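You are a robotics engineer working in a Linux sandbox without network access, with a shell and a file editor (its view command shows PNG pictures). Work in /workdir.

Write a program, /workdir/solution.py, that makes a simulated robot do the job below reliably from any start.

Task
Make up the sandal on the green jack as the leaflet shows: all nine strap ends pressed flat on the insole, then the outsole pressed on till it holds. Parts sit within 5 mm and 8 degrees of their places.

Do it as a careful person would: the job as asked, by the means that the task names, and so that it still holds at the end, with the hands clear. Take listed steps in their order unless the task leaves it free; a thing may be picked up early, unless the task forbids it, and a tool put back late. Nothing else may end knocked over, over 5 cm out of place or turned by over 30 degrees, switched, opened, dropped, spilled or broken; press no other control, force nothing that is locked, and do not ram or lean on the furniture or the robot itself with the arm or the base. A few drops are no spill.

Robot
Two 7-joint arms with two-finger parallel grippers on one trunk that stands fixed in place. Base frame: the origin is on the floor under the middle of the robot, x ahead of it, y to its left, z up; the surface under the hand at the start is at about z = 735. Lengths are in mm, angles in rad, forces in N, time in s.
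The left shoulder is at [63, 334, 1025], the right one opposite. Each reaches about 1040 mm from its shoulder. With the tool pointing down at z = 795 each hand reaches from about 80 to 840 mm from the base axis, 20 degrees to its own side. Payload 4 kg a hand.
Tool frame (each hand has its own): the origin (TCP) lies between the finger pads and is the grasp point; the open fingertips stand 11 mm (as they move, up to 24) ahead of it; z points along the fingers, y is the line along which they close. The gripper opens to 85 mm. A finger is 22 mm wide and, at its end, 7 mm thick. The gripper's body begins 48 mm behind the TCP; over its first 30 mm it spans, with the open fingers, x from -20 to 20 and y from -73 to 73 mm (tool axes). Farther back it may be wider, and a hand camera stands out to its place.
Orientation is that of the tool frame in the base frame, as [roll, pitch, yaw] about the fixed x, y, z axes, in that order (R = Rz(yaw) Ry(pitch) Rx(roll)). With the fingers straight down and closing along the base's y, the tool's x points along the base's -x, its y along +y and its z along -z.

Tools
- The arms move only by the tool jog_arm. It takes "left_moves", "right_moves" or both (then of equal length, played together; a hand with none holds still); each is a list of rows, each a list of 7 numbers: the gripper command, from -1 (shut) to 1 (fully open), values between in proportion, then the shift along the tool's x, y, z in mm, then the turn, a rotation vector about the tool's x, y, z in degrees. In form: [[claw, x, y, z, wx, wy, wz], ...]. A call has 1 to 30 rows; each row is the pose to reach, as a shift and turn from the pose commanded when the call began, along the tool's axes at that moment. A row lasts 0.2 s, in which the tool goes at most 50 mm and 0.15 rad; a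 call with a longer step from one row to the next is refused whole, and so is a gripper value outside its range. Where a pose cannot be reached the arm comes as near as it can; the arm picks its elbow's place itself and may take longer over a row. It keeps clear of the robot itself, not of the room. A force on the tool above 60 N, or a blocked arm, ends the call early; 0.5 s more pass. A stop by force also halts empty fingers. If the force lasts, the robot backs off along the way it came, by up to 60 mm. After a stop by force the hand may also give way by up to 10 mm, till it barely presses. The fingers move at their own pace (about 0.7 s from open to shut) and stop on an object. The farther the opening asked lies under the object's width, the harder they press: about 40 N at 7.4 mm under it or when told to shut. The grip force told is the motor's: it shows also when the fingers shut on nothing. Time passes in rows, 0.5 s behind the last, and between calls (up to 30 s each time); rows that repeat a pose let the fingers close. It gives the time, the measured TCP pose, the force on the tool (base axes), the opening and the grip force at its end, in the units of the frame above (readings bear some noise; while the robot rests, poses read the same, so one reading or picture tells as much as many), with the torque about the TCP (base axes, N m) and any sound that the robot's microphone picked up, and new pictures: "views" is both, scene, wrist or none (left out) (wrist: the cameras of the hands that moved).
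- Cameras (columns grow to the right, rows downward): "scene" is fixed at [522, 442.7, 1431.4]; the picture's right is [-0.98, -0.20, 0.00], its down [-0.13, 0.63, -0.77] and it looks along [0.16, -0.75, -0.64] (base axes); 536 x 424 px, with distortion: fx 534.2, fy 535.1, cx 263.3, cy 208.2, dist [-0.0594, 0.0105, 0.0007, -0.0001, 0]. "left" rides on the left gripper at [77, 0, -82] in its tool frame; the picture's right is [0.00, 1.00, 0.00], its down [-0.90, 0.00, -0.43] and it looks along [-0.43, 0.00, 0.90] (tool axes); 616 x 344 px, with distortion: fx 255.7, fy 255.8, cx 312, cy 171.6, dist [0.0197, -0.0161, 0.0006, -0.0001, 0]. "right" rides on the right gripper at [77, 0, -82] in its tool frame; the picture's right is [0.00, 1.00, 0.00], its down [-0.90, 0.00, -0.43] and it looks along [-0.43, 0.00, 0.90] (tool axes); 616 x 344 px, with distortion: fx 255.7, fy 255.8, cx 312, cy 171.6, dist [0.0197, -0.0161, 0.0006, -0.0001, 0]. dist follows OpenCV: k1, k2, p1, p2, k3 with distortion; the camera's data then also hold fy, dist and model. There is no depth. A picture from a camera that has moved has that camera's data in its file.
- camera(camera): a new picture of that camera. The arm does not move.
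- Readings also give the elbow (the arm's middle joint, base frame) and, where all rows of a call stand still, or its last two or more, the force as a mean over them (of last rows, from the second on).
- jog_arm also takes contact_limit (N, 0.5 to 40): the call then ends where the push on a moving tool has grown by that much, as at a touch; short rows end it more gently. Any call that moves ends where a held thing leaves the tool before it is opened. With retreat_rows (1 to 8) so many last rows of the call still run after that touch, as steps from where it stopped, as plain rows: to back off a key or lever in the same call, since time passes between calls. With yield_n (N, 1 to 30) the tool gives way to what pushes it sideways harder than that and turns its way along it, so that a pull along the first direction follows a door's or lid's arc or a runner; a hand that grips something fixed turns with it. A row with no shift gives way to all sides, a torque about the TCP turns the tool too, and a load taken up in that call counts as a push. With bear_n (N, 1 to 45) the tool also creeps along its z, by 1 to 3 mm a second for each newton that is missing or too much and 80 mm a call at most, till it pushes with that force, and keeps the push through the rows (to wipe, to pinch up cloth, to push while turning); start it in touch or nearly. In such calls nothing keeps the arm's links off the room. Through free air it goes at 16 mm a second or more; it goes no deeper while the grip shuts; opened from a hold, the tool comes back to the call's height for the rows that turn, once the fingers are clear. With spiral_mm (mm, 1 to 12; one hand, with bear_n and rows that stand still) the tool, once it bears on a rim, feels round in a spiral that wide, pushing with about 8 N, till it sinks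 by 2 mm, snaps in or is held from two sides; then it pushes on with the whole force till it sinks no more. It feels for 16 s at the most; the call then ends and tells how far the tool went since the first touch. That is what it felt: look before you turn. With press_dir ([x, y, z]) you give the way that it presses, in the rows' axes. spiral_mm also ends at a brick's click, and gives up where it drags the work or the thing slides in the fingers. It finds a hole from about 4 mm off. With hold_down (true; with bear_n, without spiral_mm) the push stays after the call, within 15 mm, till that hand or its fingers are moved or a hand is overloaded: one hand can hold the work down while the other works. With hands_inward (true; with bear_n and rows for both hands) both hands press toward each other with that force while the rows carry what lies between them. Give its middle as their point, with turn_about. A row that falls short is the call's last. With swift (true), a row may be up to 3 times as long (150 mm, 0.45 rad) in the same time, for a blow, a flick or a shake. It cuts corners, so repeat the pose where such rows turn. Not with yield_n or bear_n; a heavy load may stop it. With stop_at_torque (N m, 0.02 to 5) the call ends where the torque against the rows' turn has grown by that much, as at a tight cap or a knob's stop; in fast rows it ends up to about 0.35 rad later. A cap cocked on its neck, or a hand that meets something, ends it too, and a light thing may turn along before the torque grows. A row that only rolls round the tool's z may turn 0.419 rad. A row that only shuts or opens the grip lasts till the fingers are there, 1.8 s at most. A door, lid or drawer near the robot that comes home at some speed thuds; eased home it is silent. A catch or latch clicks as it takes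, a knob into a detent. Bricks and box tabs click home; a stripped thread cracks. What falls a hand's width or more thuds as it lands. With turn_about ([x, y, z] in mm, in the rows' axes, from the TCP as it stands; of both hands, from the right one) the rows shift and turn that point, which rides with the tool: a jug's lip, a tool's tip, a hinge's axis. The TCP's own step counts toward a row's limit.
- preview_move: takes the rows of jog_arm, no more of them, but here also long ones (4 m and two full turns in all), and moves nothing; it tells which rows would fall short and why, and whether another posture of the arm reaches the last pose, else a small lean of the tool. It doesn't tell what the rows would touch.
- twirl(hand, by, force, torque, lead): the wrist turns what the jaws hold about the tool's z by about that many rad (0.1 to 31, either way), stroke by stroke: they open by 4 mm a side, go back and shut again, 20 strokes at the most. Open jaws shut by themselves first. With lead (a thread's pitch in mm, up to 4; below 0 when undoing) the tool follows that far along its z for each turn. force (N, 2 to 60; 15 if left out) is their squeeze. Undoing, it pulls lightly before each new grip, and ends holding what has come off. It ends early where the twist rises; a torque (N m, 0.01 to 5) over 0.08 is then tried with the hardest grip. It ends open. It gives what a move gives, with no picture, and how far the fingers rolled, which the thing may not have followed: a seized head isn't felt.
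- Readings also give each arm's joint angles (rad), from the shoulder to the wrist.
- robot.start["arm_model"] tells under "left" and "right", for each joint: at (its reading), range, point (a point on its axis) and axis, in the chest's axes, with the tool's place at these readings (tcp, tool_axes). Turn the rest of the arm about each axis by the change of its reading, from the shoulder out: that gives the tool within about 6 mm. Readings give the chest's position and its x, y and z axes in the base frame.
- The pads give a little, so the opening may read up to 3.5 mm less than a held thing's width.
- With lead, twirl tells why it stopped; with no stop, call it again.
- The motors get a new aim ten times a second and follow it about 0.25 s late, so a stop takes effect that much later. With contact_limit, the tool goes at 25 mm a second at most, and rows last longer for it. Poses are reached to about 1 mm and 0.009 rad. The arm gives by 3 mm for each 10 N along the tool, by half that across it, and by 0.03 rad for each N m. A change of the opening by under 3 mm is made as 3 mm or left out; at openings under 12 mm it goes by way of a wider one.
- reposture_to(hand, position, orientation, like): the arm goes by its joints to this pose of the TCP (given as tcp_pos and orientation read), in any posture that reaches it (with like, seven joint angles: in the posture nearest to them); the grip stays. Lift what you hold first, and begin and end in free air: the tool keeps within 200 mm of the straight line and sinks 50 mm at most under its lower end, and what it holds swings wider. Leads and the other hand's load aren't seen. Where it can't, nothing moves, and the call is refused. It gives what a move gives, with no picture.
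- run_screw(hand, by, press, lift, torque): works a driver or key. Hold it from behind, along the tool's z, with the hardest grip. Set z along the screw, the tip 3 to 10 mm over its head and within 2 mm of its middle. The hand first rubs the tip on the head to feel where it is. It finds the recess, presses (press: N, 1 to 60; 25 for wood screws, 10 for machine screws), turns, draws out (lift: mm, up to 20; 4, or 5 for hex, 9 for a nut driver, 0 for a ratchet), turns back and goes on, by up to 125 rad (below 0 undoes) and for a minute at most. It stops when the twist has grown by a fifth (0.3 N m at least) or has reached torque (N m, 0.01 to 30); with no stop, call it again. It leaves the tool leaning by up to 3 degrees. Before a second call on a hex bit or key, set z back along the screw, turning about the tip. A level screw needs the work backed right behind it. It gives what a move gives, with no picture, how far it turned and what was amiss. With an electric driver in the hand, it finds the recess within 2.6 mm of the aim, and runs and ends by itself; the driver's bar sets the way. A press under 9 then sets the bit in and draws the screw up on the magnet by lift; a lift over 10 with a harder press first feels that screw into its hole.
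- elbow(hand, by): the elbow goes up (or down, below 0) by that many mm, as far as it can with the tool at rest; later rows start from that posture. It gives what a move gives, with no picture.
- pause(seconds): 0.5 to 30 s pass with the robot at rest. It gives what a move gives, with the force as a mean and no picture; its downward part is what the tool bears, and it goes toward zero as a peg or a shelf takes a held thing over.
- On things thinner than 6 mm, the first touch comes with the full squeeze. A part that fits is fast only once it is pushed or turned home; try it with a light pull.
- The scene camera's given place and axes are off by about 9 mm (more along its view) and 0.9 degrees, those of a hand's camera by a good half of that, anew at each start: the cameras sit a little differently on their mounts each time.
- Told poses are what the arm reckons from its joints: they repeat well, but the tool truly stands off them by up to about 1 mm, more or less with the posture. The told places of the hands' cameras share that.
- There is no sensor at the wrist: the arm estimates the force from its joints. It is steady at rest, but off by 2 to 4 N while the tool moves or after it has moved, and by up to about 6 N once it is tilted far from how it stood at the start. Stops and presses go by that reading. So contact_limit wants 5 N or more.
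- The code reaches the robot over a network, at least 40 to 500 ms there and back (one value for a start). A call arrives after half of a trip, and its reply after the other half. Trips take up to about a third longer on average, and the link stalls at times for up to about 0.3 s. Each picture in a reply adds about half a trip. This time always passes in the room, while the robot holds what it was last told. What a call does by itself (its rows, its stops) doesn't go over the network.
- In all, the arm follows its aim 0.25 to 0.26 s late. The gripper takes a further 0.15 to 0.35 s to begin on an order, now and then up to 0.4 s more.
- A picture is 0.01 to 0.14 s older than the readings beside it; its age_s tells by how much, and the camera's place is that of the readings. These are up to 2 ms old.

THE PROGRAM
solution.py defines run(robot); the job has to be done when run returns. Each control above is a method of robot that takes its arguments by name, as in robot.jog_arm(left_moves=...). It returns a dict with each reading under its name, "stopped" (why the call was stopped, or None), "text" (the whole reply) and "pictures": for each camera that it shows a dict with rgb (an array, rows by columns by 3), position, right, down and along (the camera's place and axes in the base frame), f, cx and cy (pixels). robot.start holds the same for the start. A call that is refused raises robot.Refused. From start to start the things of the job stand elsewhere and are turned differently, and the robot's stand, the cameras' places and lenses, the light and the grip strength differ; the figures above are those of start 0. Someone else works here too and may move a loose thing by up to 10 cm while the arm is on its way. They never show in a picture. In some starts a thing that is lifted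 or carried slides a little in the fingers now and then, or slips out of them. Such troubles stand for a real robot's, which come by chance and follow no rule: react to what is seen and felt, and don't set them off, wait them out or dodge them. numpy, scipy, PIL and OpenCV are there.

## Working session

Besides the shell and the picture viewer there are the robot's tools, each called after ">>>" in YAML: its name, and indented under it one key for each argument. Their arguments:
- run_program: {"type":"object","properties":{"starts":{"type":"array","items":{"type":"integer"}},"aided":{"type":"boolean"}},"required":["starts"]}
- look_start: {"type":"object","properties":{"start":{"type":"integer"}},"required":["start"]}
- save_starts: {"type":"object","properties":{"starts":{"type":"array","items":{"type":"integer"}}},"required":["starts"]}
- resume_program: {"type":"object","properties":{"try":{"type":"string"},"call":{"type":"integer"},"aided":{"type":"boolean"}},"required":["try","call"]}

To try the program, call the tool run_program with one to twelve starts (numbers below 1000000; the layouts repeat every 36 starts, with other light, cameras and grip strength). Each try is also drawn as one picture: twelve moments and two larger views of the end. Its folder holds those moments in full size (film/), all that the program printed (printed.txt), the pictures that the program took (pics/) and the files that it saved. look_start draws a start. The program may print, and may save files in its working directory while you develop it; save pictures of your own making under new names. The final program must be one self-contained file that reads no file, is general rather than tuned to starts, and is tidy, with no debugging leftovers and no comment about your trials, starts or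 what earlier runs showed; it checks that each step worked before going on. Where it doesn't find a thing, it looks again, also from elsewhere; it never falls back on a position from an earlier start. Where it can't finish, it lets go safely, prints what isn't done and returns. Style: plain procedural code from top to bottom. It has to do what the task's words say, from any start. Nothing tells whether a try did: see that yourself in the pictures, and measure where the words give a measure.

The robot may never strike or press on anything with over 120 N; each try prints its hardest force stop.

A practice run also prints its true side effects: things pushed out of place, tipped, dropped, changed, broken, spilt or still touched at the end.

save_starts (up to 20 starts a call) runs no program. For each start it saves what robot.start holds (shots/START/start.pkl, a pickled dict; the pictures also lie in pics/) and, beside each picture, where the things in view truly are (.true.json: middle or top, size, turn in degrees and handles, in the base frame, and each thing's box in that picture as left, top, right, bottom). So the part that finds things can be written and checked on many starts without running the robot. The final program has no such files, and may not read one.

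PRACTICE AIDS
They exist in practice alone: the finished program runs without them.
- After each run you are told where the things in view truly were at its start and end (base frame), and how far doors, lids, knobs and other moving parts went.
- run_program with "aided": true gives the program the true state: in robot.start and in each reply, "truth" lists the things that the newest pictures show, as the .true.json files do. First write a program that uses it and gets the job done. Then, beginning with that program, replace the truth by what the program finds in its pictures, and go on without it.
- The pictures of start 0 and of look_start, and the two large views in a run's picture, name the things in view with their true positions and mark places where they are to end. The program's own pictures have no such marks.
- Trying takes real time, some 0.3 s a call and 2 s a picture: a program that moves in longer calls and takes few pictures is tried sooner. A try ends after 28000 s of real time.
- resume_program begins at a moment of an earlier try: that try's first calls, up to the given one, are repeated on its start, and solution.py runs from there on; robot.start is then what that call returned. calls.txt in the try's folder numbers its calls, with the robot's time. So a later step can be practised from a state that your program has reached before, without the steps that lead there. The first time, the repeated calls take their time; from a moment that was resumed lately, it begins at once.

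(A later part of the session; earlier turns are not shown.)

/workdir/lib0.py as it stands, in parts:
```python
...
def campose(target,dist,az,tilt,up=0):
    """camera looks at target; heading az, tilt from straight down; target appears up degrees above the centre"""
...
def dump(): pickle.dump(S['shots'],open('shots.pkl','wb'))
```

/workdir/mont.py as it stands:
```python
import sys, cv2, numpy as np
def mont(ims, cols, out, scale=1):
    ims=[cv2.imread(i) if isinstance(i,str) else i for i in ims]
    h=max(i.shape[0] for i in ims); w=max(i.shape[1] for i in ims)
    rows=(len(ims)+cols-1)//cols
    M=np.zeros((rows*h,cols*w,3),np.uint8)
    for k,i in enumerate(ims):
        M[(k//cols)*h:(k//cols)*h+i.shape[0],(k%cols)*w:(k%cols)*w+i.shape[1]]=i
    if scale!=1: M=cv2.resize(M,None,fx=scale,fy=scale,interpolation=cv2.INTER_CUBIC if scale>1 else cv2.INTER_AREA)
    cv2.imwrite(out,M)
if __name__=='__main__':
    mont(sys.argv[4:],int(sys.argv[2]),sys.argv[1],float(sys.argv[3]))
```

>>> run_program:
  starts: [0]
  aided: true

```text
start 0: the program ran to its end; ended at 63 s after 69 calls; force stops 0; side effects: none; picture: runs/005_start0/film.png
truly, at the start (base frame, mm): moulded upper middle [567.0, -36.0, 769.0], turned -157.0 degrees; drilled last middle [536.0, -341.0, 786.0], turned -38.0 degrees; cemented insole middle [759.0, -328.0, 749.0], turned -123.0 degrees; filled outsole middle [824.0, -131.0, 742.0], turned 102.0 degrees; fifth strap end middle [503.0, -45.0, 810.0], turned to 125.0 degrees (shut 0.0, open 125.0); sixth strap end middle [517.0, -24.0, 810.0], turned to 125.0 degrees (shut 0.0, open 125.0); seventh strap end middle [538.0, -10.0, 810.0], turned to 125.0 degrees (shut 0.0, open 125.0); fourth strap end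 middle [500.0, -75.0, 810.0], turned to 125.0 degrees (shut 0.0, open 125.0); third strap end middle [527.0, -90.0, 810.0], turned to 125.0 degrees (shut 0.0, open 125.0); eighth strap end middle [580.0, 2.0, 811.0], turned to 125.0 degrees (shut 0.0, open 125.0); second strap end middle [551.0, -84.0, 810.0], turned to 125.0 degrees (shut 0.0, open 125.0); first strap end middle [573.0, -75.0, 810.0], turned to 125.0 degrees (shut 0.0, open 125.0); left footbed middle [593.0, -507.0, 750.0], turned -6.0 degrees; rib rest middle [593.0, -507.0, 741.0], turned -6.0 degrees; peg block middle [517.0, -327.0, 753.0], turned -38.0 degrees; ninth strap end middle [604.0, -57.0, 811.0], turned to 125.0 degrees (shut 0.0, open 125.0)
truly, at the end (base frame, mm): moulded upper middle [567.0, -36.0, 769.0], turned -157.0 degrees; drilled last middle [536.0, -341.0, 786.0], turned -38.0 degrees; cemented insole middle [759.0, -328.0, 749.0], turned -123.0 degrees; filled outsole middle [824.0, -131.0, 742.0], turned 102.0 degrees; seventh strap end middle [538.0, -10.0, 810.0], turned to 125.0 degrees (shut 0.0, open 125.0); sixth strap end middle [517.0, -24.0, 810.0], turned to 125.0 degrees (shut 0.0, open 125.0); fifth strap end middle [503.0, -45.0, 810.0], turned to 125.0 degrees (shut 0.0, open 125.0); eighth strap end middle [580.0, 2.0, 811.0], turned to 125.0 degrees (shut 0.0, open 125.0); fourth strap end middle [500.0, -75.0, 810.0], turned to 125.0 degrees (shut 0.0, open 125.0); second strap end middle [551.0, -84.0, 810.0], turned to 125.0 degrees (shut 0.0, open 125.0); first strap end middle [573.0, -75.0, 810.0], turned to 125.0 degrees (shut 0.0, open 125.0); third strap end middle [527.0, -90.0, 810.0], turned to 125.0 degrees (shut 0.0, open 125.0); ninth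 strap end middle [604.0, -57.0, 811.0], turned to 125.0 degrees (shut 0.0, open 125.0); toe rest middle [583.0, -103.0, 753.0], turned -16.0 degrees; polishing cloth middle [660.0, 229.0, 755.0], its own corners [[650.0, 349.0, 738.0], [660.0, 246.0, 736.0], [739.0, 113.0, 736.0], [618.0, 273.0, 748.0]], 20% lying open; peg block middle [517.0, -327.0, 753.0], turned -38.0 degrees
truly, parts that move: fifth strap end turns from 0 (shut) to 125 (open) degrees: 125 at the start, 125 to 125 on the way, 125 at the end; sixth strap end turns from 0 (shut) to 125 (open) degrees: 125 at the start, 125 to 125 on the way, 125 at the end; seventh strap end turns from 0 (shut) to 125 (open) degrees: 125 at the start, 125 to 125 on the way, 125 at the end; fourth strap end turns from 0 (shut) to 125 (open) degrees: 125 at the start, 125 to 125 on the way, 125 at the end; third strap end turns from 0 (shut) to 125 (open) degrees: 125 at the start, 125 to 125 on the way, 125 at the end; eighth strap end turns from 0 (shut) to 125 (open) degrees: 125 at the start, 125 to 125 on the way, 125 at the end; second strap end turns from 0 (shut) to 125 (open) degrees: 125 at the start, 125 to 125 on the way, 125 at the end; first strap end turns from 0 (shut) to 125 (open) degrees: 125 at the start, 125 to 125 on the way, 125 at the end
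 [276.0, 151.8, 
upper 20 5 190 [615. -19. 879.] [0.71, 0.726, 0.126, 1.356, 3.06, -0.949, 3.058]
STOP left None 220.0 151.8 time: 57.3 | left_tcp_pos: [535.7, -18.3, 878.7] | left_orientation: [-3.139, -0.117, -0.494] | left_force: [-1.2, -0.6, -0.8] | left_wrist_torque: [-0.01, -0.18, 0.02] | left_finger_gap: 85.2 | left_grasp_force: 0.2 | left_joint angles: [0.71, 0.726, 0.126, 1.356, 3.06, -0.949, 3.058] | left_elbow: [276.0, 151.8, 
STOP left None 348.3 157.5 time: 58.2 | left_tcp_pos: [535.7, -18.3, 878.7] | left_orientation: [-3.139, -0.117, -0.494] | left_force: [-1.1, -0.6, -0.8] | left_wrist_torque: [-0.01, -0.17, 0.03] | left_finger_gap: 85.2 | left_grasp_force: 0.1 | left_joint angles: [0.71, 0.726, 0.126, 1.356, 3.06, -0.949, 3.058] | left_elbow: [276.0, 151.8, 
leaf -5 50 350 [ 737. -236. 1062.] [0.71, 0.726, 0.126, 1.356, 3.06, -0.949, 3.058]
STOP left None 426.0 124.0 time: 59.3 | left_tcp_pos: [535.7, -18.3, 878.7] | left_orientation: [-3.139, -0.117, -0.494] | left_force: [-1.1, -0.7, -0.7] | left_wrist_torque: [0.0, -0.17, 0.02] | left_finger_gap: 85.2 | left_grasp_force: 0.0 | left_joint angles: [0.71, 0.726, 0.126, 1.356, 3.06, -0.949, 3.058] | left_elbow: [276.0, 151.8, 13
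leaf 30 50 350 [ 758. -332. 1062.] [0.71, 0.726, 0.126, 1.356, 3.06, -0.949, 3.058]
STOP left None 499.2 92.2 time: 60.5 | left_tcp_pos: [536.4, -19.6, 878.9] | left_orientation: [-3.139, -0.117, -0.494] | left_force: [-0.9, -0.9, -0.3] | left_wrist_torque: [0.09, -0.15, 0.0] | left_finger_gap: 85.2 | left_grasp_force: 0.1 | left_joint angles: [0.712, 0.728, 0.126, 1.351, 3.06, -0.953, 3.056] | left_elbow: [276.0, 151.1, 1
leaf 60 30 350 [ 854. -330. 1107.] [0.712, 0.728, 0.126, 1.351, 3.06, -0.953, 3.056]
STOP left None 367.4 176.7 time: 61.6 | left_tcp_pos: [536.4, -19.5, 878.9] | left_orientation: [-3.139, -0.117, -0.494] | left_force: [-0.9, -0.8, -0.3] | left_wrist_torque: [0.08, -0.15, -0.01] | left_finger_gap: 85.2 | left_grasp_force: 0.0 | left_joint angles: [0.712, 0.728, 0.126, 1.351, 3.06, -0.951, 3.056] | left_elbow: [276.0, 151.1,
leaf -25 40 350 [ 782. -195. 1088.] [0.712, 0.728, 0.126, 1.351, 3.06, -0.951, 3.056]
STOP left None 176.0 151.8 time: 62.8 | left_tcp_pos: [536.4, -19.5, 878.9] | left_orientation: [-3.139, -0.117, -0.494] | left_force: [-1.0, -0.8, -0.3] | left_wrist_torque: [0.07, -0.16, -0.01] | left_finger_gap: 85.2 | left_grasp_force: 0.1 | left_joint angles: [0.712, 0.728, 0.126, 1.351, 3.06, -0.951, 3.056] | left_elbow: [276.0, 151.1,
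```

```bash
cd /workdir; cut -c1-420 runs/005_start0/printed.txt | sed 's/left_force.*left_joint/ /' | head -50
```

```text
{'stopped': None, 'text': 'every row is in reach', 'every row is in reach': '', 'truth': [{'name': 'moulded upper', 'centre': [567.0, -36.0, 769.0], 'size': [148.0, 73.0, 69.0], 'yaw': -157.0, 'tilt': 0, 'foot_top_z': [735.0, 804.0]}, {'name': 'drilled last', 'centre': [536.0, -341.0, 786.0], 'size': [145.0, 60.0, 63.0], 'yaw': -38.0, 'tilt': 0, 'foot_top_z': [755.0, 818.0]}, {'name': 'cemented insole', 'centre': [75
{'stopped': None, 'text': 'left hand would fall short: row 3 (row 3: joint 4 at its end (1 is at the shoulder); short by 612.0 mm and 0.0 rad; no clear posture reaches the last pose from here)', 'left hand would fall short': 'row 3 (row 3: joint 4 at its end (1 is at the shoulder); short by 612.0 mm and 0.0 rad; no clear posture reaches the last pose from here)', 'truth': [{'name': 'moulded upper', 'centre': [567.0, 
upper -20 60 190 [518. -18. 878.] [1.569, 0.874, 1.112, 2.159, 0.74, -0.452, 1.693]
upper -20 35 180 [567. -36. 883.] [0.405, 0.717, -0.471, 1.546, 0.761, 0.672, 2.225]
upper 10 35 180 [567. -36. 883.] [0.628, 0.756, -0.276, 1.403, 0.702, 0.885, 1.733]
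upper 10 60 190 [516. -45. 878.] [1.295, 0.757, 0.358, 1.763, 1.066, 0.627, 1.014]
upper 40 60 190 [527. -69. 878.] [1.206, 1.009, 0.267, 1.14, 0.641, 1.251, 1.117]
upper 40 35 180 [567. -36. 883.] [0.85, 0.866, 0.052, 1.131, 0.407, 1.152, 1.461]
upper 70 35 180 [567. -36. 883.] [0.843, 1.037, 0.131, 0.764, 0.258, 1.517, 1.114]
STOP left None 14.9 7.4 time: 18.1 | left_tcp_pos: [553.8, -70.8, 879.3] | left_orientation: [-3.141, 0.717, -1.922] |   angles: [0.965, 1.381, 0.257, 0.159, 0.389, 1.965, 1.14] | left_elbow: [299.9, -6.9, 1103.0]
upper 70 60 190 [549. -85. 878.] [0.965, 1.381, 0.257, 0.159, 0.389, 1.965, 1.14]
STOP left None 27.8 31.0 time: 19.2 | left_tcp_pos: [553.8, -70.7, 879.1] | left_orientation: [-3.141, 0.717, -1.922] |   angles: [0.965, 1.381, 0.257, 0.159, 0.389, 1.965, 1.14] | left_elbow: [299.9, -6.9, 1103.0
upper 100 60 190 [576. -87. 878.] [0.965, 1.381, 0.257, 0.159, 0.389, 1.965, 1.14]
STOP left None 14.6 14.2 time: 23.5 | left_tcp_pos: [562.3, -49.5, 880.3] | left_orientation: [-3.11, 0.529, -1.597] |   angles: [0.838, 1.382, 0.447, 0.035, -0.007, 2.059, 0.927] | left_elbow: [341.0, 27.0, 1101.
upper 100 35 180 [567. -36. 883.] [0.838, 1.382, 0.447, 0.035, -0.007, 2.059, 0.927]
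STOP left None 15.0 42.9 time: 24.6 | left_tcp_pos: [562.0, -49.9, 880.4] | left_orientation: [-3.109, 0.529, -1.597] |   angles: [0.843, 1.374, 0.45, 0.059, -0.007, 2.046, 0.925] | left_elbow: [339.0, 26.2, 1104
upper 130 35 180 [567. -36. 883.] [0.843, 1.374, 0.45, 0.059, -0.007, 2.046, 0.925]
STOP left None 46.5 46.3 time: 25.7 | left_tcp_pos: [562.0, -50.0, 880.4] | left_orientation: [-3.109, 0.529, -1.597] |   angles: [0.843, 1.374, 0.45, 0.059, -0.007, 2.046, 0.925] | left_elbow: [339.0, 24.9, 1105
upper 130 60 190 [600. -76. 878.] [0.843, 1.374, 0.45, 0.059, -0.007, 2.046, 0.925]
STOP left None 54.1 74.6 time: 26.9 | left_tcp_pos: [562.0, -50.0, 880.5] | left_orientation: [-3.109, 0.529, -1.597] |   angles: [0.843, 1.374, 0.45, 0.059, -0.007, 2.046, 0.925] | left_elbow: [339.0, 24.9, 1105
upper 160 60 190 [616. -54. 878.] [0.843, 1.374, 0.45, 0.059, -0.007, 2.046, 0.925]
STOP left None 15.0 72.6 time: 28.1 | left_tcp_pos: [562.0, -49.9, 880.4] | left_orientation: [-3.109, 0.529, -1.597] |   angles: [0.843, 1.374, 0.45, 0.059, -0.007, 2.046, 0.925] | left_elbow: [338.9, 26.0, 1105
upper 160 35 180 [567. -36. 883.] [0.843, 1.374, 0.45, 0.059, -0.007, 2.046, 0.925]
STOP left None 15.1 102.5 time: 29.2 | left_tcp_pos: [562.0, -50.0, 880.4] | left_orientation: [-3.109, 0.529, -1.597] |   angles: [0.843, 1.374, 0.45, 0.059, -0.007, 2.046, 0.925] | left_elbow: [338.9, 25.0, 1105
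upper 190 35 180 [567. -36. 883.] [0.843, 1.374, 0.45, 0.059, -0.007, 2.046, 0.925]
STOP left None 60.9 103.9 time: 30.4 | left_tcp_pos: [562.0, -50.0, 880.5] | left_orientation: [-3.109, 0.529, -1.597] |   angles: [0.843, 1.374, 0.45, 0.059, -0.007, 2.046, 0.925] | left_elbow: [338.9, 25.0, 1105
upper 190 60 190 [618. -27. 878.] [0.843, 1.374, 0.45, 0.059, -0.007, 2.046, 0.925]
STOP left None 65.4 133.3 time: 31.5 | left_tcp_pos: [562.0, -50.0, 880.4] | left_orientation: [-3.109, 0.529, -1.597] |   angles: [0.843, 1.374, 0.45, 0.059, -0.007, 2.046, 0.925] | left_elbow: [339.0, 26.1, 1105
upper 220 60 190 [607.  -3. 878.] [0.843, 1.374, 0.45, 0.059, -0.007, 2.046, 0.925]
STOP left None 15.0 132.4 time: 32.7 | left_tcp_pos: [562.0, -50.0, 880.5] | left_orientation: [-3.109, 0.529, -1.597] |   angles: [0.843, 1.374, 0.45, 0.059, -0.007, 2.046, 0.925] | left_elbow: [339.1, 25.0, 1104
upper 220 35 180 [567. -36. 883.] [0.843, 1.374, 0.45, 0.059, -0.007, 2.046, 0.925]
STOP left None 15.0 162.4 time: 33.8 | left_tcp_pos: [562.0, -50.0, 880.5] | left_orientation: [-3.109, 0.529, -1.597] |   angles: [0.843, 1.374, 0.45, 0.059, -0.007, 2.046, 0.925] | left_elbow: [339.1, 25.0, 1104
upper 250 35 180 [567. -36. 883.] [0.843, 1.374, 0.45, 0.059, -0.007, 2.046, 0.925]
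STOP left None 67.0 162.9 time: 35.0 | left_tcp_pos: [562.0, -50.0, 880.4] | left_orientation: [-3.109, 0.529, -1.597] |   angles: [0.843, 1.374, 0.45, 0.059, -0.007, 2.046, 0.925] | left_elbow: [339.0, 26.1, 1105
upper 250 60 190 [585.  13. 878.] [0.843, 1.374, 0.45, 0.059, -0.007, 2.046, 0.925]
upper 280 60 190 [558.  15. 878.] [0.684, 0.859, 0.796, 1.805, 1.511, -1.311, 2.334]
upper 280 35 180 [567. -36. 883.] [0.976, 0.902, 0.986, 1.443, 1.932, -1.215, 1.656]
upper 310 35 180 [567. -36. 883.] [1.176, 0.904, 1.131, 1.59, 1.878, -1.023, 1.175]
upper 310 60 190 [534.   4. 878.] [1.148, 0.855, 1.087, 2.173, 1.042, -1.089, 2.136]
upper 290 5 190 [584. -84. 879.] [0.904, 1.23, 1.138, 0.501, 2.189, -1.751, 0.778]
upper 200 5 190 [519. -53. 879.] [1.203, 0.948, 0.991, 1.257, 2.429, -1.232, 2.532]
STOP left None 32.5 41.7 time: 54.9 | left_tcp_pos: [536.0, -17.9, 879.2] | left_orientation: [-3.138, -0.117, -0.494] |   angles: [0.71, 0.724, 0.124, 1.356, 3.061, -0.948, 3.058] | left_elbow: [276.0, 151.8, 1
upper 110 5 190 [550.  12. 879.] [0.71, 0.724, 0.124, 1.356, 3.061, -0.948, 3.058]
STOP left None 78.9 131.7 time: 56.0 | left_tcp_pos: [535.7, -18.3, 878.6] | left_orientation: [-3.139, -0.117, -0.494] |   angles: [0.71, 0.726, 0.126, 1.356, 3.06, -0.949, 3.058] | left_elbow: [276.0, 151.8, 
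upper 20 5 190 [615. -19. 879.] [0.71, 0.726, 0.126, 1.356, 3.06, -0.949, 3.058]
STOP left None 220.0 151.8 time: 57.3 | left_tcp_pos: [535.7, -18.3, 878.7] | left_orientation: [-3.139, -0.117, -0.494] |   angles: [0.71, 0.726, 0.126, 1.356, 3.06, -0.949, 3.058] | left_elbow: [276.0, 151.8, 
STOP left None 348.3 157.5 time: 58.2 | left_tcp_pos: [535.7, -18.3, 878.7] | left_orientation: [-3.139, -0.117, -0.494] |   angles: [0.71, 0.726, 0.126, 1.356, 3.06, -0.949, 3.058] | left_elbow: [276.0, 151.8, 
leaf -5 50 350 [ 737. -236. 1062.] [0.71, 0.726, 0.126, 1.356, 3.06, -0.949, 3.058]
STOP left None 426.0 124.0 time: 59.3 | left_tcp_pos: [535.7, -18.3, 878.7] | left_orientation: [-3.139, -0.117, -0.494] |   angles: [0.71, 0.726, 0.126, 1.356, 3.06, -0.949, 3.058] | left_elbow: [276.0, 151.8, 13
leaf 30 50 350 [ 758. -332. 1062.] [0.71, 0.726, 0.126, 1.356, 3.06, -0.949, 3.058]
```

```bash
cd /workdir; cat > cam.py <<'E'
import numpy as np, cv2, pickle
def K_(p): return np.array([[p['f'],0,p['cx']],[0,p['fy'],p['cy']],[0,0,1.]])
def proj(p,X):
    X=np.asarray(X,float).reshape(-1,3)
    R=np.c_[p['right'],p['down'],p['along']]
    c=(X-p['position'])@R
    x,y=c[:,0]/c[:,2],c[:,1]/c[:,2]; k1,k2,p1,p2,k3=p['dist']; r2=x*x+y*y; g=1+r2*(k1+r2*(k2+r2*k3))
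    return np.c_[p['cx']+p['f']*(x*g+2*p1*x*y+p2*(r2+2*x*x)),p['cy']+p['fy']*(y*g+p1*(r2+2*y*y)+2*p2*x*y)]
def ray(p,uv):
    n=cv2.undistortPoints(np.asarray(uv,float).reshape(-1,1,2),K_(p),np.array(p['dist'])).reshape(-1,2)
    d=np.c_[n,np.ones(len(n))]@np.c_[p['right'],p['down'],p['along']].T
    return d/np.linalg.norm(d,axis=1)[:,None]
def crop(p,X,half,out=420,gain=True):
    u,v=proj(p,X)[0]; r=half*p['f']/((np.array(X)-p['position'])@p['along']); s=out/(2*r)
    M=np.array([[s,0,out/2-s*u],[0,s,out/2-s*v]])
    im=cv2.warpAffine(p['rgb'][:,:,::-1].copy(),M,(out,out),flags=cv2.INTER_CUBIC)
    if gain:
        g=235/np.percentile(im,99); im=np.clip(im*min(g,2.5),0,255).astype(np.uint8)
    return im,M
def load(r): return pickle.load(open(f'runs/{r}/shots.pkl','rb'))
E
python3 -c "
from cam import *; from mont import mont
S=load('005_start0')
mont([crop(S[i],[567,-36,778],92,520)[0] for i in (0,1,3,4,6,7,9,20,21,23,24,25)],3,'v/a.png')"
```

```text
(no output)
```

View /workdir/v/a.png

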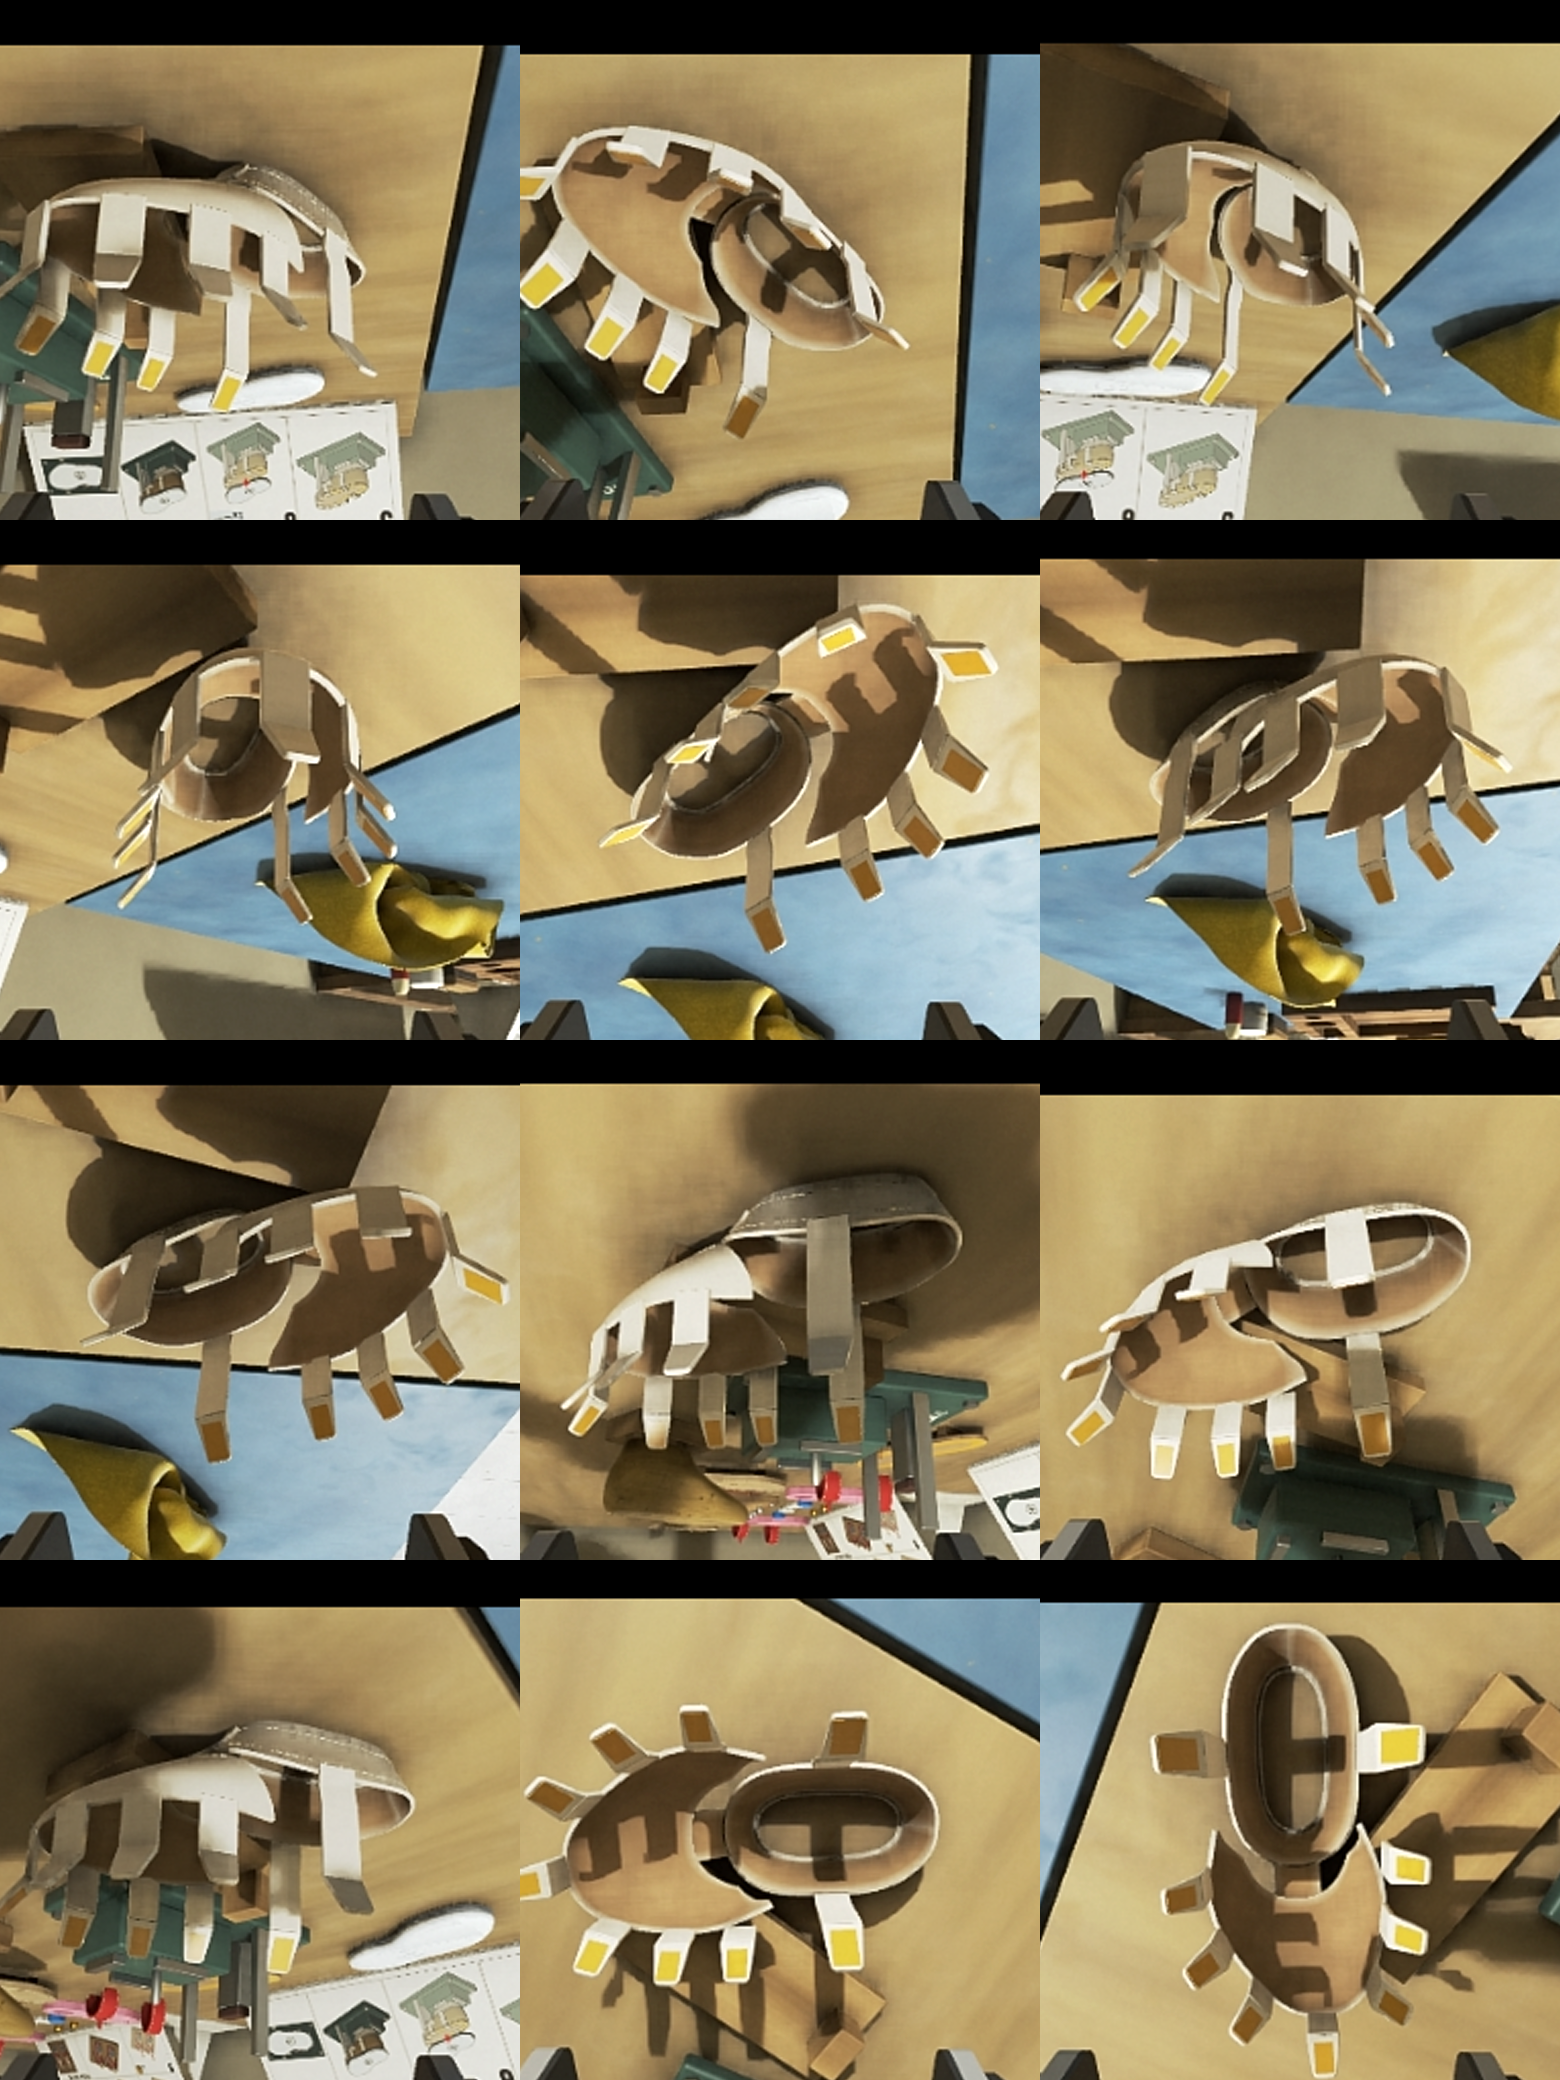

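```bash
cd /workdir; cat > truth.py <<'E'
import json,glob,pickle,numpy as np
from scipy.spatial.transform import Rotation as Rot
ORD='first second third fourth fifth sixth seventh eighth ninth'.split()
def things(s):
    T={}
    for f in glob.glob(f'/workdir/shots/{s}/pics/*.true.json'):
        for t in json.load(open(f))['things']: T.setdefault(t['name'],t)
    return T
if __name__=='__main__':
    P={o:[] for o in ORD}
    for s in range(36):
        T=things(s); u=T['moulded upper']
        if u['tilt']==0:
            R=Rot.from_euler('z',u['yaw'],degrees=True).as_matrix()
            for o in ORD:
                t=T.get(o+' strap end')
                if t: P[o].append(np.r_[R.T@(np.array(t['pivot'])-u['centre']),R.T@(np.array(t['centre'])-u['centre']),R.T@t['axis'],t['now']])
    M={o:np.mean(P[o],0) for o in ORD}
    np.set_printoptions(precision=2,suppress=True,linewidth=150)
    for o in ORD: print(o,len(P[o]),M[o],np.std(P[o],0).max().round(2))
    pickle.dump(M,open('straps.pkl','wb'))
    for s in range(36):
        T=things(s); u=T['moulded upper']
        A=[];B=[]
        for o in ORD:
            t=T.get(o+' strap end')
            if t:
                A+=[M[o][:3],M[o][6:9]*100]; B+=[np.array(t['pivot'])-u['centre'],np.array(t['axis'])*100]
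        if u['tilt']:
            if not A: print(s,'none',u); continue
            R,e=Rot.align_vectors(B,A); print(s,len(A)//2,u['centre'],u['yaw'],u['tilt'],'rpy',R.as_euler('xyz',degrees=True),'up',R.as_matrix()[2],round(e,1),set(T[k]['now'] for k in T if 'strap end' in k))
E
python3 truth.py
```

```text
first 20 [ 10.09  33.91  35.    10.31  38.29  41.    -1.     0.     0.   125.  ] 0.5
second 19 [ 32.98  34.01  35.    33.35  38.31  41.    -1.     0.05   0.   125.  ] 0.47
third 19 [ 56.87  30.04  35.    58.16  33.96  41.    -0.95   0.32   0.   125.  ] 0.48
fourth 19 [ 72.74   9.71  35.    77.19   9.75  41.    -0.01   1.     0.   125.  ] 0.58
fifth 19 [ 60.01 -13.59  35.    62.77 -16.93  41.     0.77   0.64   0.   125.  ] 0.53
sixth 20 [ 40.01 -26.53  35.    41.83 -30.42  41.     0.91   0.43   0.   125.  ] 0.53
seventh 20 [ 17.2  -30.58  35.    17.31 -34.88  41.     1.    -0.     0.   125.  ] 0.51
eighth 19 [-26.28 -25.63  35.   -26.27 -30.82  42.     1.    -0.     0.   125.  ] 0.48
ninth 20 [-26.14  28.28  35.   -26.07  33.59  42.    -1.     0.     0.   125.  ] 0.5
1 3 [734.0, -162.0, 771.0] -117.0 37 rpy [ -23.64   29.42 -116.68] up [-0.49 -0.35  0.8 ] 1.7 {125.0}
4 7 [540.0, -59.0, 770.0] 27.0 35 rpy [22.22 27.64 27.12] up [-0.46  0.34  0.82] 3.0 {124.7, 125.0}
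5 5 [533.0, 36.0, 765.0] 11.0 69 rpy [-68.41   2.93  11.52] up [-0.05 -0.93  0.37] 2.2 {123.2, 125.0}
9 9 [516.0, -135.0, 766.0] -122.0 58 rpy [  54.97   20.05 -121.45] up [-0.34  0.77  0.54] 3.4 {125.0}
10 7 [437.0, -59.0, 769.0] -136.0 40 rpy [  26.16   31.28 -135.44] up [-0.52  0.38  0.77] 3.3 {125.0}
12 9 [460.0, 81.0, 770.0] 75.0 38 rpy [ 6.71 37.27 75.57] up [-0.61  0.09  0.79] 3.1 {125.0}
15 9 [608.0, -49.0, 771.0] -19.0 30 rpy [ 18.97  23.95 -18.44] up [-0.41  0.3   0.86] 4.0 {121.9, 124.9, 125.0}
16 9 [490.0, 148.0, 763.0] -129.0 66 rpy [  66.38    8.71 -128.93] up [-0.15  0.91  0.4 ] 3.1 {125.0}
17 9 [472.0, 57.0, 763.0] -119.0 66 rpy [  66.15    8.71 -119.21] up [-0.15  0.9   0.4 ] 4.0 {125.0}
19 9 [497.0, -14.0, 770.0] -134.0 38 rpy [   6.58   37.19 -134.3 ] up [-0.6   0.09  0.79] 4.0 {125.0}
23 9 [534.0, 24.0, 765.0] 144.0 64 rpy [ 63.34  13.53 143.67] up [-0.23  0.87  0.44] 3.5 {125.0}
24 6 [559.0, -73.0, 771.0] -40.0 37 rpy [-21.05  30.86 -39.82] up [-0.51 -0.31  0.8 ] 2.5 {124.9, 125.0}
26 9 [539.0, 18.0, 764.0] 10.0 63 rpy [62.43  7.21 10.2 ] up [-0.13  0.88  0.46] 3.3 {120.5, 125.0, 118.7}
28 8 [417.0, -72.0, 765.0] 130.0 69 rpy [-68.41   2.93 130.22] up [-0.05 -0.93  0.37] 3.2 {124.5, 125.0}
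33 8 [652.0, 102.0, 763.0] 148.0 66 rpy [ 66.34   8.68 147.62] up [-0.15  0.91  0.4 ] 3.5 {125.0}
```

```bash
cd /workdir; cat > ba.py <<'E'
from cam import *
from scipy.spatial.transform import Rotation as Rot
from scipy.optimize import least_squares
np.set_printoptions(precision=3,suppress=True,linewidth=150)
def Rof(p):
    return Rot.from_matrix(np.c_[p['right'],p['down'],p['along']]).as_matrix()
def fixed(p,x):
    q=dict(p); R=Rof(p); q['position']=p['position']+R@x[:3]; R2=R@Rot.from_rotvec(np.radians(x[3:6])).as_matrix()
    q['right'],q['down'],q['along']=R2.T; return q
def feats(p):
    g=cv2.cvtColor(p['rgb'],cv2.COLOR_RGB2GRAY); g=cv2.resize(g,None,fx=2,fy=2,interpolation=cv2.INTER_CUBIC)
    m=np.full(g.shape,255,np.uint8); m[440:,:470]=0; m[440:,800:]=0
    k,d=cv2.SIFT_create(contrastThreshold=0.015,enable_precise_upscale=True).detectAndCompute(g,m)
    uv=(np.array([a.pt for a in k])+.5)/2-.5
    n=cv2.undistortPoints(uv.reshape(-1,1,2),K_(p),np.array(p['dist'])).reshape(-1,2)
    return np.c_[n,np.ones(len(n))],d
def calib(S,verbose=True):
    F=[feats(p) for p in S]; C=np.array([p['position'] for p in S]); R=np.array([Rof(p) for p in S])
    I=[];J=[];A=[];B=[]
    for i in range(len(S)):
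        for j in range(i):
            if np.linalg.norm(C[i]-C[j])<25: continue
            m=cv2.BFMatcher().knnMatch(F[i][1],F[j][1],k=2)
            for a,b in m:
                if a.distance<0.7*b.distance: I.append(i);J.append(j);A.append(F[i][0][a.queryIdx]);B.append(F[j][0][a.trainIdx])
    I,J,A,B=map(np.array,(I,J,A,B))
    def res(x):
        c=C+R@x[:3]; r=R@Rot.from_rotvec(np.radians(x[3:6])).as_matrix()
        a=np.einsum('nij,nj->ni',r[I],A); b=np.einsum('nij,nj->ni',r[J],B); t=c[J]-c[I]
        na=np.cross(t,b); nb=np.cross(t,a)
        la=np.einsum('nji,nj->ni',r[I],na); lb=np.einsum('nji,nj->ni',r[J],nb)
        return S[0]['f']*(a*na).sum(1)/np.sqrt((la[:,:2]**2).sum(1)+(lb[:,:2]**2).sum(1))
    x=np.zeros(6)
    for sc in (4,1.5,0.5):
        o=least_squares(res,x,loss='cauchy',f_scale=sc); x=o.x
    e=res(x); ok=abs(e)<1.5
    if verbose: print(len(e),ok.sum(),'rms',e[ok].std().round(2),'x',x,'sd',np.sqrt(np.diag(np.linalg.inv(o.jac.T@o.jac)))*.4)
    return x
def uniq(S):
    U=[]
    for p in S:
        if p['hand']!='scene' and all(np.linalg.norm(p['position']-q['position'])>5 for q in U): U.append(p)
    return U
if __name__=='__main__':
    for r in ('004_start0','005_start0'):
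        S=uniq(load(r)); print(len(S)); x=calib(S); calib(S[::2]); calib(S[1::2])
        p=S[0]; print(p['tcp'][1].T@(p['position']-p['tcp'][0]), p['tcp'][1].T@Rof(p))
E
time python3 ba.py
```

```text
14
8382 5352 rms 0.34 x [-1.787  0.354  7.487  0.502 -0.456  0.143] sd [0.104 0.126 0.114 0.01  0.01  0.005]
1814 1221 rms 0.32 x [-4.704  0.339  7.633  0.455 -0.39   0.107] sd [0.568 0.326 0.296 0.022 0.019 0.013]
1760 1062 rms 0.3 x [-1.126  0.416  7.46   0.594 -0.565  0.077] sd [0.288 0.379 0.231 0.027 0.026 0.017]
[ 76.283  -0.975 -81.192] [[ 0.    -0.902 -0.432]
 [ 1.     0.002 -0.003]
 [ 0.003 -0.432  0.902]]
16
5533 1577 rms 0.52 x [  4.929   0.412 -13.346   0.159   0.385  -0.517] sd [0.147 0.384 1.368 0.03  0.043 0.02 ]
1276 308 rms 0.47 x [ 4.495 -4.157  2.53  -0.017  0.376 -0.633] sd [0.307 1.021 3.518 0.069 0.098 0.042]
1218 284 rms 0.57 x [  5.226   1.719 -20.029   0.256   0.398  -0.547] sd [0.198 0.746 2.687 0.065 0.057 0.035]
[ 77.086   0.165 -80.923] [[ 0.001 -0.901 -0.433]
 [ 1.     0.002 -0.001]
 [ 0.001 -0.433  0.901]]
real	0m18.438s
user	0m29.701s
sys	0m1.046s
```

```bash
cd /workdir; cat > kin.py <<'E'
def chain(h,q):
    m=S['arm'][h]; q=np.atleast_2d(q); n=len(q)
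    R=np.tile(np.eye(3),(n,1,1)); t=np.zeros((n,3)); P=[];A=[]
    for j in range(7):
        a=np.array(m['axis'][j]); a=a/np.linalg.norm(a); c=np.array(m['point'][j])
        P.append(R@c+t); A.append(R@a)
        Q=Rot.from_rotvec(np.outer(q[:,j]-m['at'][j],a)).as_matrix()
        R=R@Q; t=P[-1]-R@c
    c0=S['chest']
    return R@np.array(m['tcp'])+t+c0, R@Rot.from_matrix(np.array(m['tool_axes']).T).as_matrix(), np.stack(P,1)+c0, np.stack(A,1)
def ik(h,p,R,q=None):
    p=np.atleast_2d(p); R=np.reshape(R,(-1,3,3)); n=len(p); m=S['arm'][h]
    lo,hi=np.array(m['range']).T
    if q is None:
        w=p-309*R[:,:,2]-np.array(m['point'][1])-S['chest']
        q=np.tile([0,.6,0,1.4,0,1.0,0],(n,1)); q[:,0]=np.arctan2(w[:,1],w[:,0])*m['axis'][0][2]
    q=np.array(q,float).reshape(n,7).copy()
    for it in range(50):
        x,Rx,P,A=chain(h,q)
        e=np.c_[p-x,300*Rot.from_matrix(R@Rx.transpose(0,2,1)).as_rotvec()]
        if it==0:
            tw=Rot.from_matrix(Rx.transpose(0,2,1)@R).as_quat(); 
            q[:,6]+=2*np.arctan2(tw[:,2],tw[:,3])*np.sign((A[:,6]*Rx[:,:,2]).sum(1)); continue
        J=np.concatenate([np.cross(A,x[:,None]-P),300*A],2).transpose(0,2,1)
        G=J.transpose(0,2,1)@np.linalg.inv(J@J.transpose(0,2,1)+(400 if it<35 else 25)*np.eye(6))
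        pull=-0.15*q*[0,0,1,0,.3,0,0]*(it<35)
        dq=(G@e[:,:,None])[:,:,0]+pull-(G@J@pull[:,:,None])[:,:,0]
        q+=dq*np.minimum(1,0.3/(abs(dq).max(1,keepdims=True)+1e-9))
        q[:,:6]=np.clip(q[:,:6],lo[:6]+[.1,.1,.1,.2,.1,.1],hi[:6]-.1)
    q[:,6]=(q[:,6]+np.pi)%(2*np.pi)-np.pi
    return q,np.linalg.norm(e,axis=1)
E
cat > t.py <<'E'
exec(open('lib0.py').read()); exec(open('kin.py').read())
np.set_printoptions(precision=3,suppress=True,linewidth=150)
st=pickle.load(open('shots/0/start.pkl','rb')); S['arm']=st['arm_model']; S['chest']=np.array(st['chest position'])
print(chain('right',[0.489, 0.93, 0.958, 1.286, -1.0, 0.822, -2.637])[0],[787.7, -322.0, 912.9])
print(chain('left',[0.71, 0.726, 0.126, 1.356, 3.06, -0.949, 3.058])[0],[535.7, -18.3, 878.7])
print(chain('left',[0.166, 0.087, 0.091, 1.754, -0.01, 1.3, 3.068])[0],[399.6, 300.0, 1050.5])
for h in ('left','right'):
    print(chain(h,np.zeros(7))[2][0], chain(h,np.zeros(7))[3][0])
    P=[campose([567,-36,780],180,az,t,14) for az in range(0,360,45) for t in (30,60)]
    t0=time.time(); q,e=ik(h,[p for p,R in P],[R for p,R in P]); print(np.c_[q,e],time.time()-t0)
E
python3 t.py
```

```text
[[ 787.692 -321.977  912.733]] [787.7, -322.0, 912.9]
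[[536.102 -17.912 878.847]] [535.7, -18.3, 878.7]
[[ 399.398  299.887 1050.576]] [399.6, 300.0, 1050.5]
[[  59.9    330.1    896.4  ]
 [  59.913  335.52  1024.8  ]
 [  59.912  341.884 1235.206]
 [  59.872  335.463 1445.503]
 [  59.838  329.045 1653.958]
 [  59.808  328.875 1759.871]
 [  59.834  328.747 1927.271]] [[ 0.  0. -1.]
 [-0.  1.  0.]
 [-0. -0.  1.]
 [-0.  1. -0.]
 [-0. -0.  1.]
 [-0.  1.  0.]
 [-0. -0.  1.]]
[[  0.756   0.741   0.071   1.36    0.222   0.807   2.297   0.   ]
 [  1.578   0.869   0.898   1.92    0.639   0.123   1.461   0.   ]
 [  0.8     0.882   0.075   1.066   0.284   1.198   1.5     0.   ]
 [  1.134   1.06    0.177   1.022   0.675   1.369   1.083   0.   ]
 [  0.744   1.077   0.052   0.646   0.197   1.632   0.847   0.   ]
 [  0.779   1.727   0.505   0.235   0.163   1.942   1.035 289.723]
 [  0.645   1.254   0.012   0.252   0.037   1.942   0.155   5.248]
 [  0.595   1.901   0.219   0.235  -0.08    1.942   0.128 429.009]
 [  0.542   1.161  -0.036   0.463  -0.139   1.79   -0.572   0.   ]
 [  0.515   1.862  -0.209   0.235  -0.317   1.942  -0.908 388.127]
 [  0.461   0.962  -0.066   0.901  -0.259   1.379  -1.225   0.   ]
 [  0.214   1.356  -0.166   0.342  -0.584   1.86   -1.122   0.   ]
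 [  0.456   0.794  -0.08    1.258  -0.275   0.95   -1.934   0.   ]
 [ -0.      0.843  -0.292   1.592  -0.932   0.797  -1.052   0.   ]
 [  0.582   0.706  -0.024   1.433  -0.068   0.687  -2.909   0.   ]
 [  0.324   0.626  -0.238   2.148   0.245  -0.443  -3.081   0.   ]] 0.02006983757019043
[[  59.9   -329.9    896.4  ]
 [  59.945 -335.285 1024.8  ]
 [  59.87  -341.665 1235.098]
 [  59.838 -335.248 1445.57 ]
 [  59.814 -328.888 1654.053]
 [  59.862 -328.693 1759.914]
 [  59.826 -328.487 1927.314]] [[ 0.  0.  1.]
 [-0.  1.  0.]
 [ 0.  0. -1.]
 [ 0.  1. -0.]
 [ 0. -0. -1.]
 [-0.  1. -0.]
 [ 0. -0. -1.]]
[[  0.654   0.652   0.072   1.541   0.215   0.694   2.391   0.   ]
 [  1.564   0.845   0.999   2.12    0.15   -0.098   2.018   0.   ]
 [  0.449   0.634  -0.044   1.578  -0.119   0.625  -2.751   0.   ]
 [ -0.006   0.629  -0.42    2.234   0.354  -0.457  -2.982   0.   ]
 [  0.333   0.728  -0.086   1.393  -0.304   0.918  -1.792   0.   ]
 [ -0.119   0.825  -0.251   1.624  -0.904   0.897  -0.967   0.   ]
 [  0.355   0.88   -0.062   1.076  -0.258   1.32   -1.102   0.   ]
 [  0.107   1.279  -0.146   0.521  -0.55    1.842  -0.985   0.   ]
 [  0.447   1.019  -0.028   0.776  -0.119   1.636  -0.455   0.   ]
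 [  0.406   1.803  -0.16    0.235  -0.275   1.942  -0.723 328.223]
 [  0.562   1.044   0.015   0.718   0.06    1.693   0.231   0.   ]
 [  0.528   1.822   0.265   0.235  -0.044   1.942   0.273 355.204]
 [  0.666   0.93    0.053   0.965   0.218   1.444   0.891   0.   ]
 [  0.804   1.578   0.453   0.235   0.228   1.942   1.033 147.587]
 [  0.717   0.771   0.08    1.298   0.305   1.053   1.547   0.   ]
 [  1.097   0.929   0.186   1.333   0.74    1.195   0.993   0.   ]] 0.019603490829467773
```

```bash
cd /workdir; python3 mont.py v/a.png 3 1 shots/{29,3,11}/pics/000_left.png shots/{29,3,11}/pics/000_right.png shots/{29,32,20}/pics/000_scene.png
```

```text
(no output)
```

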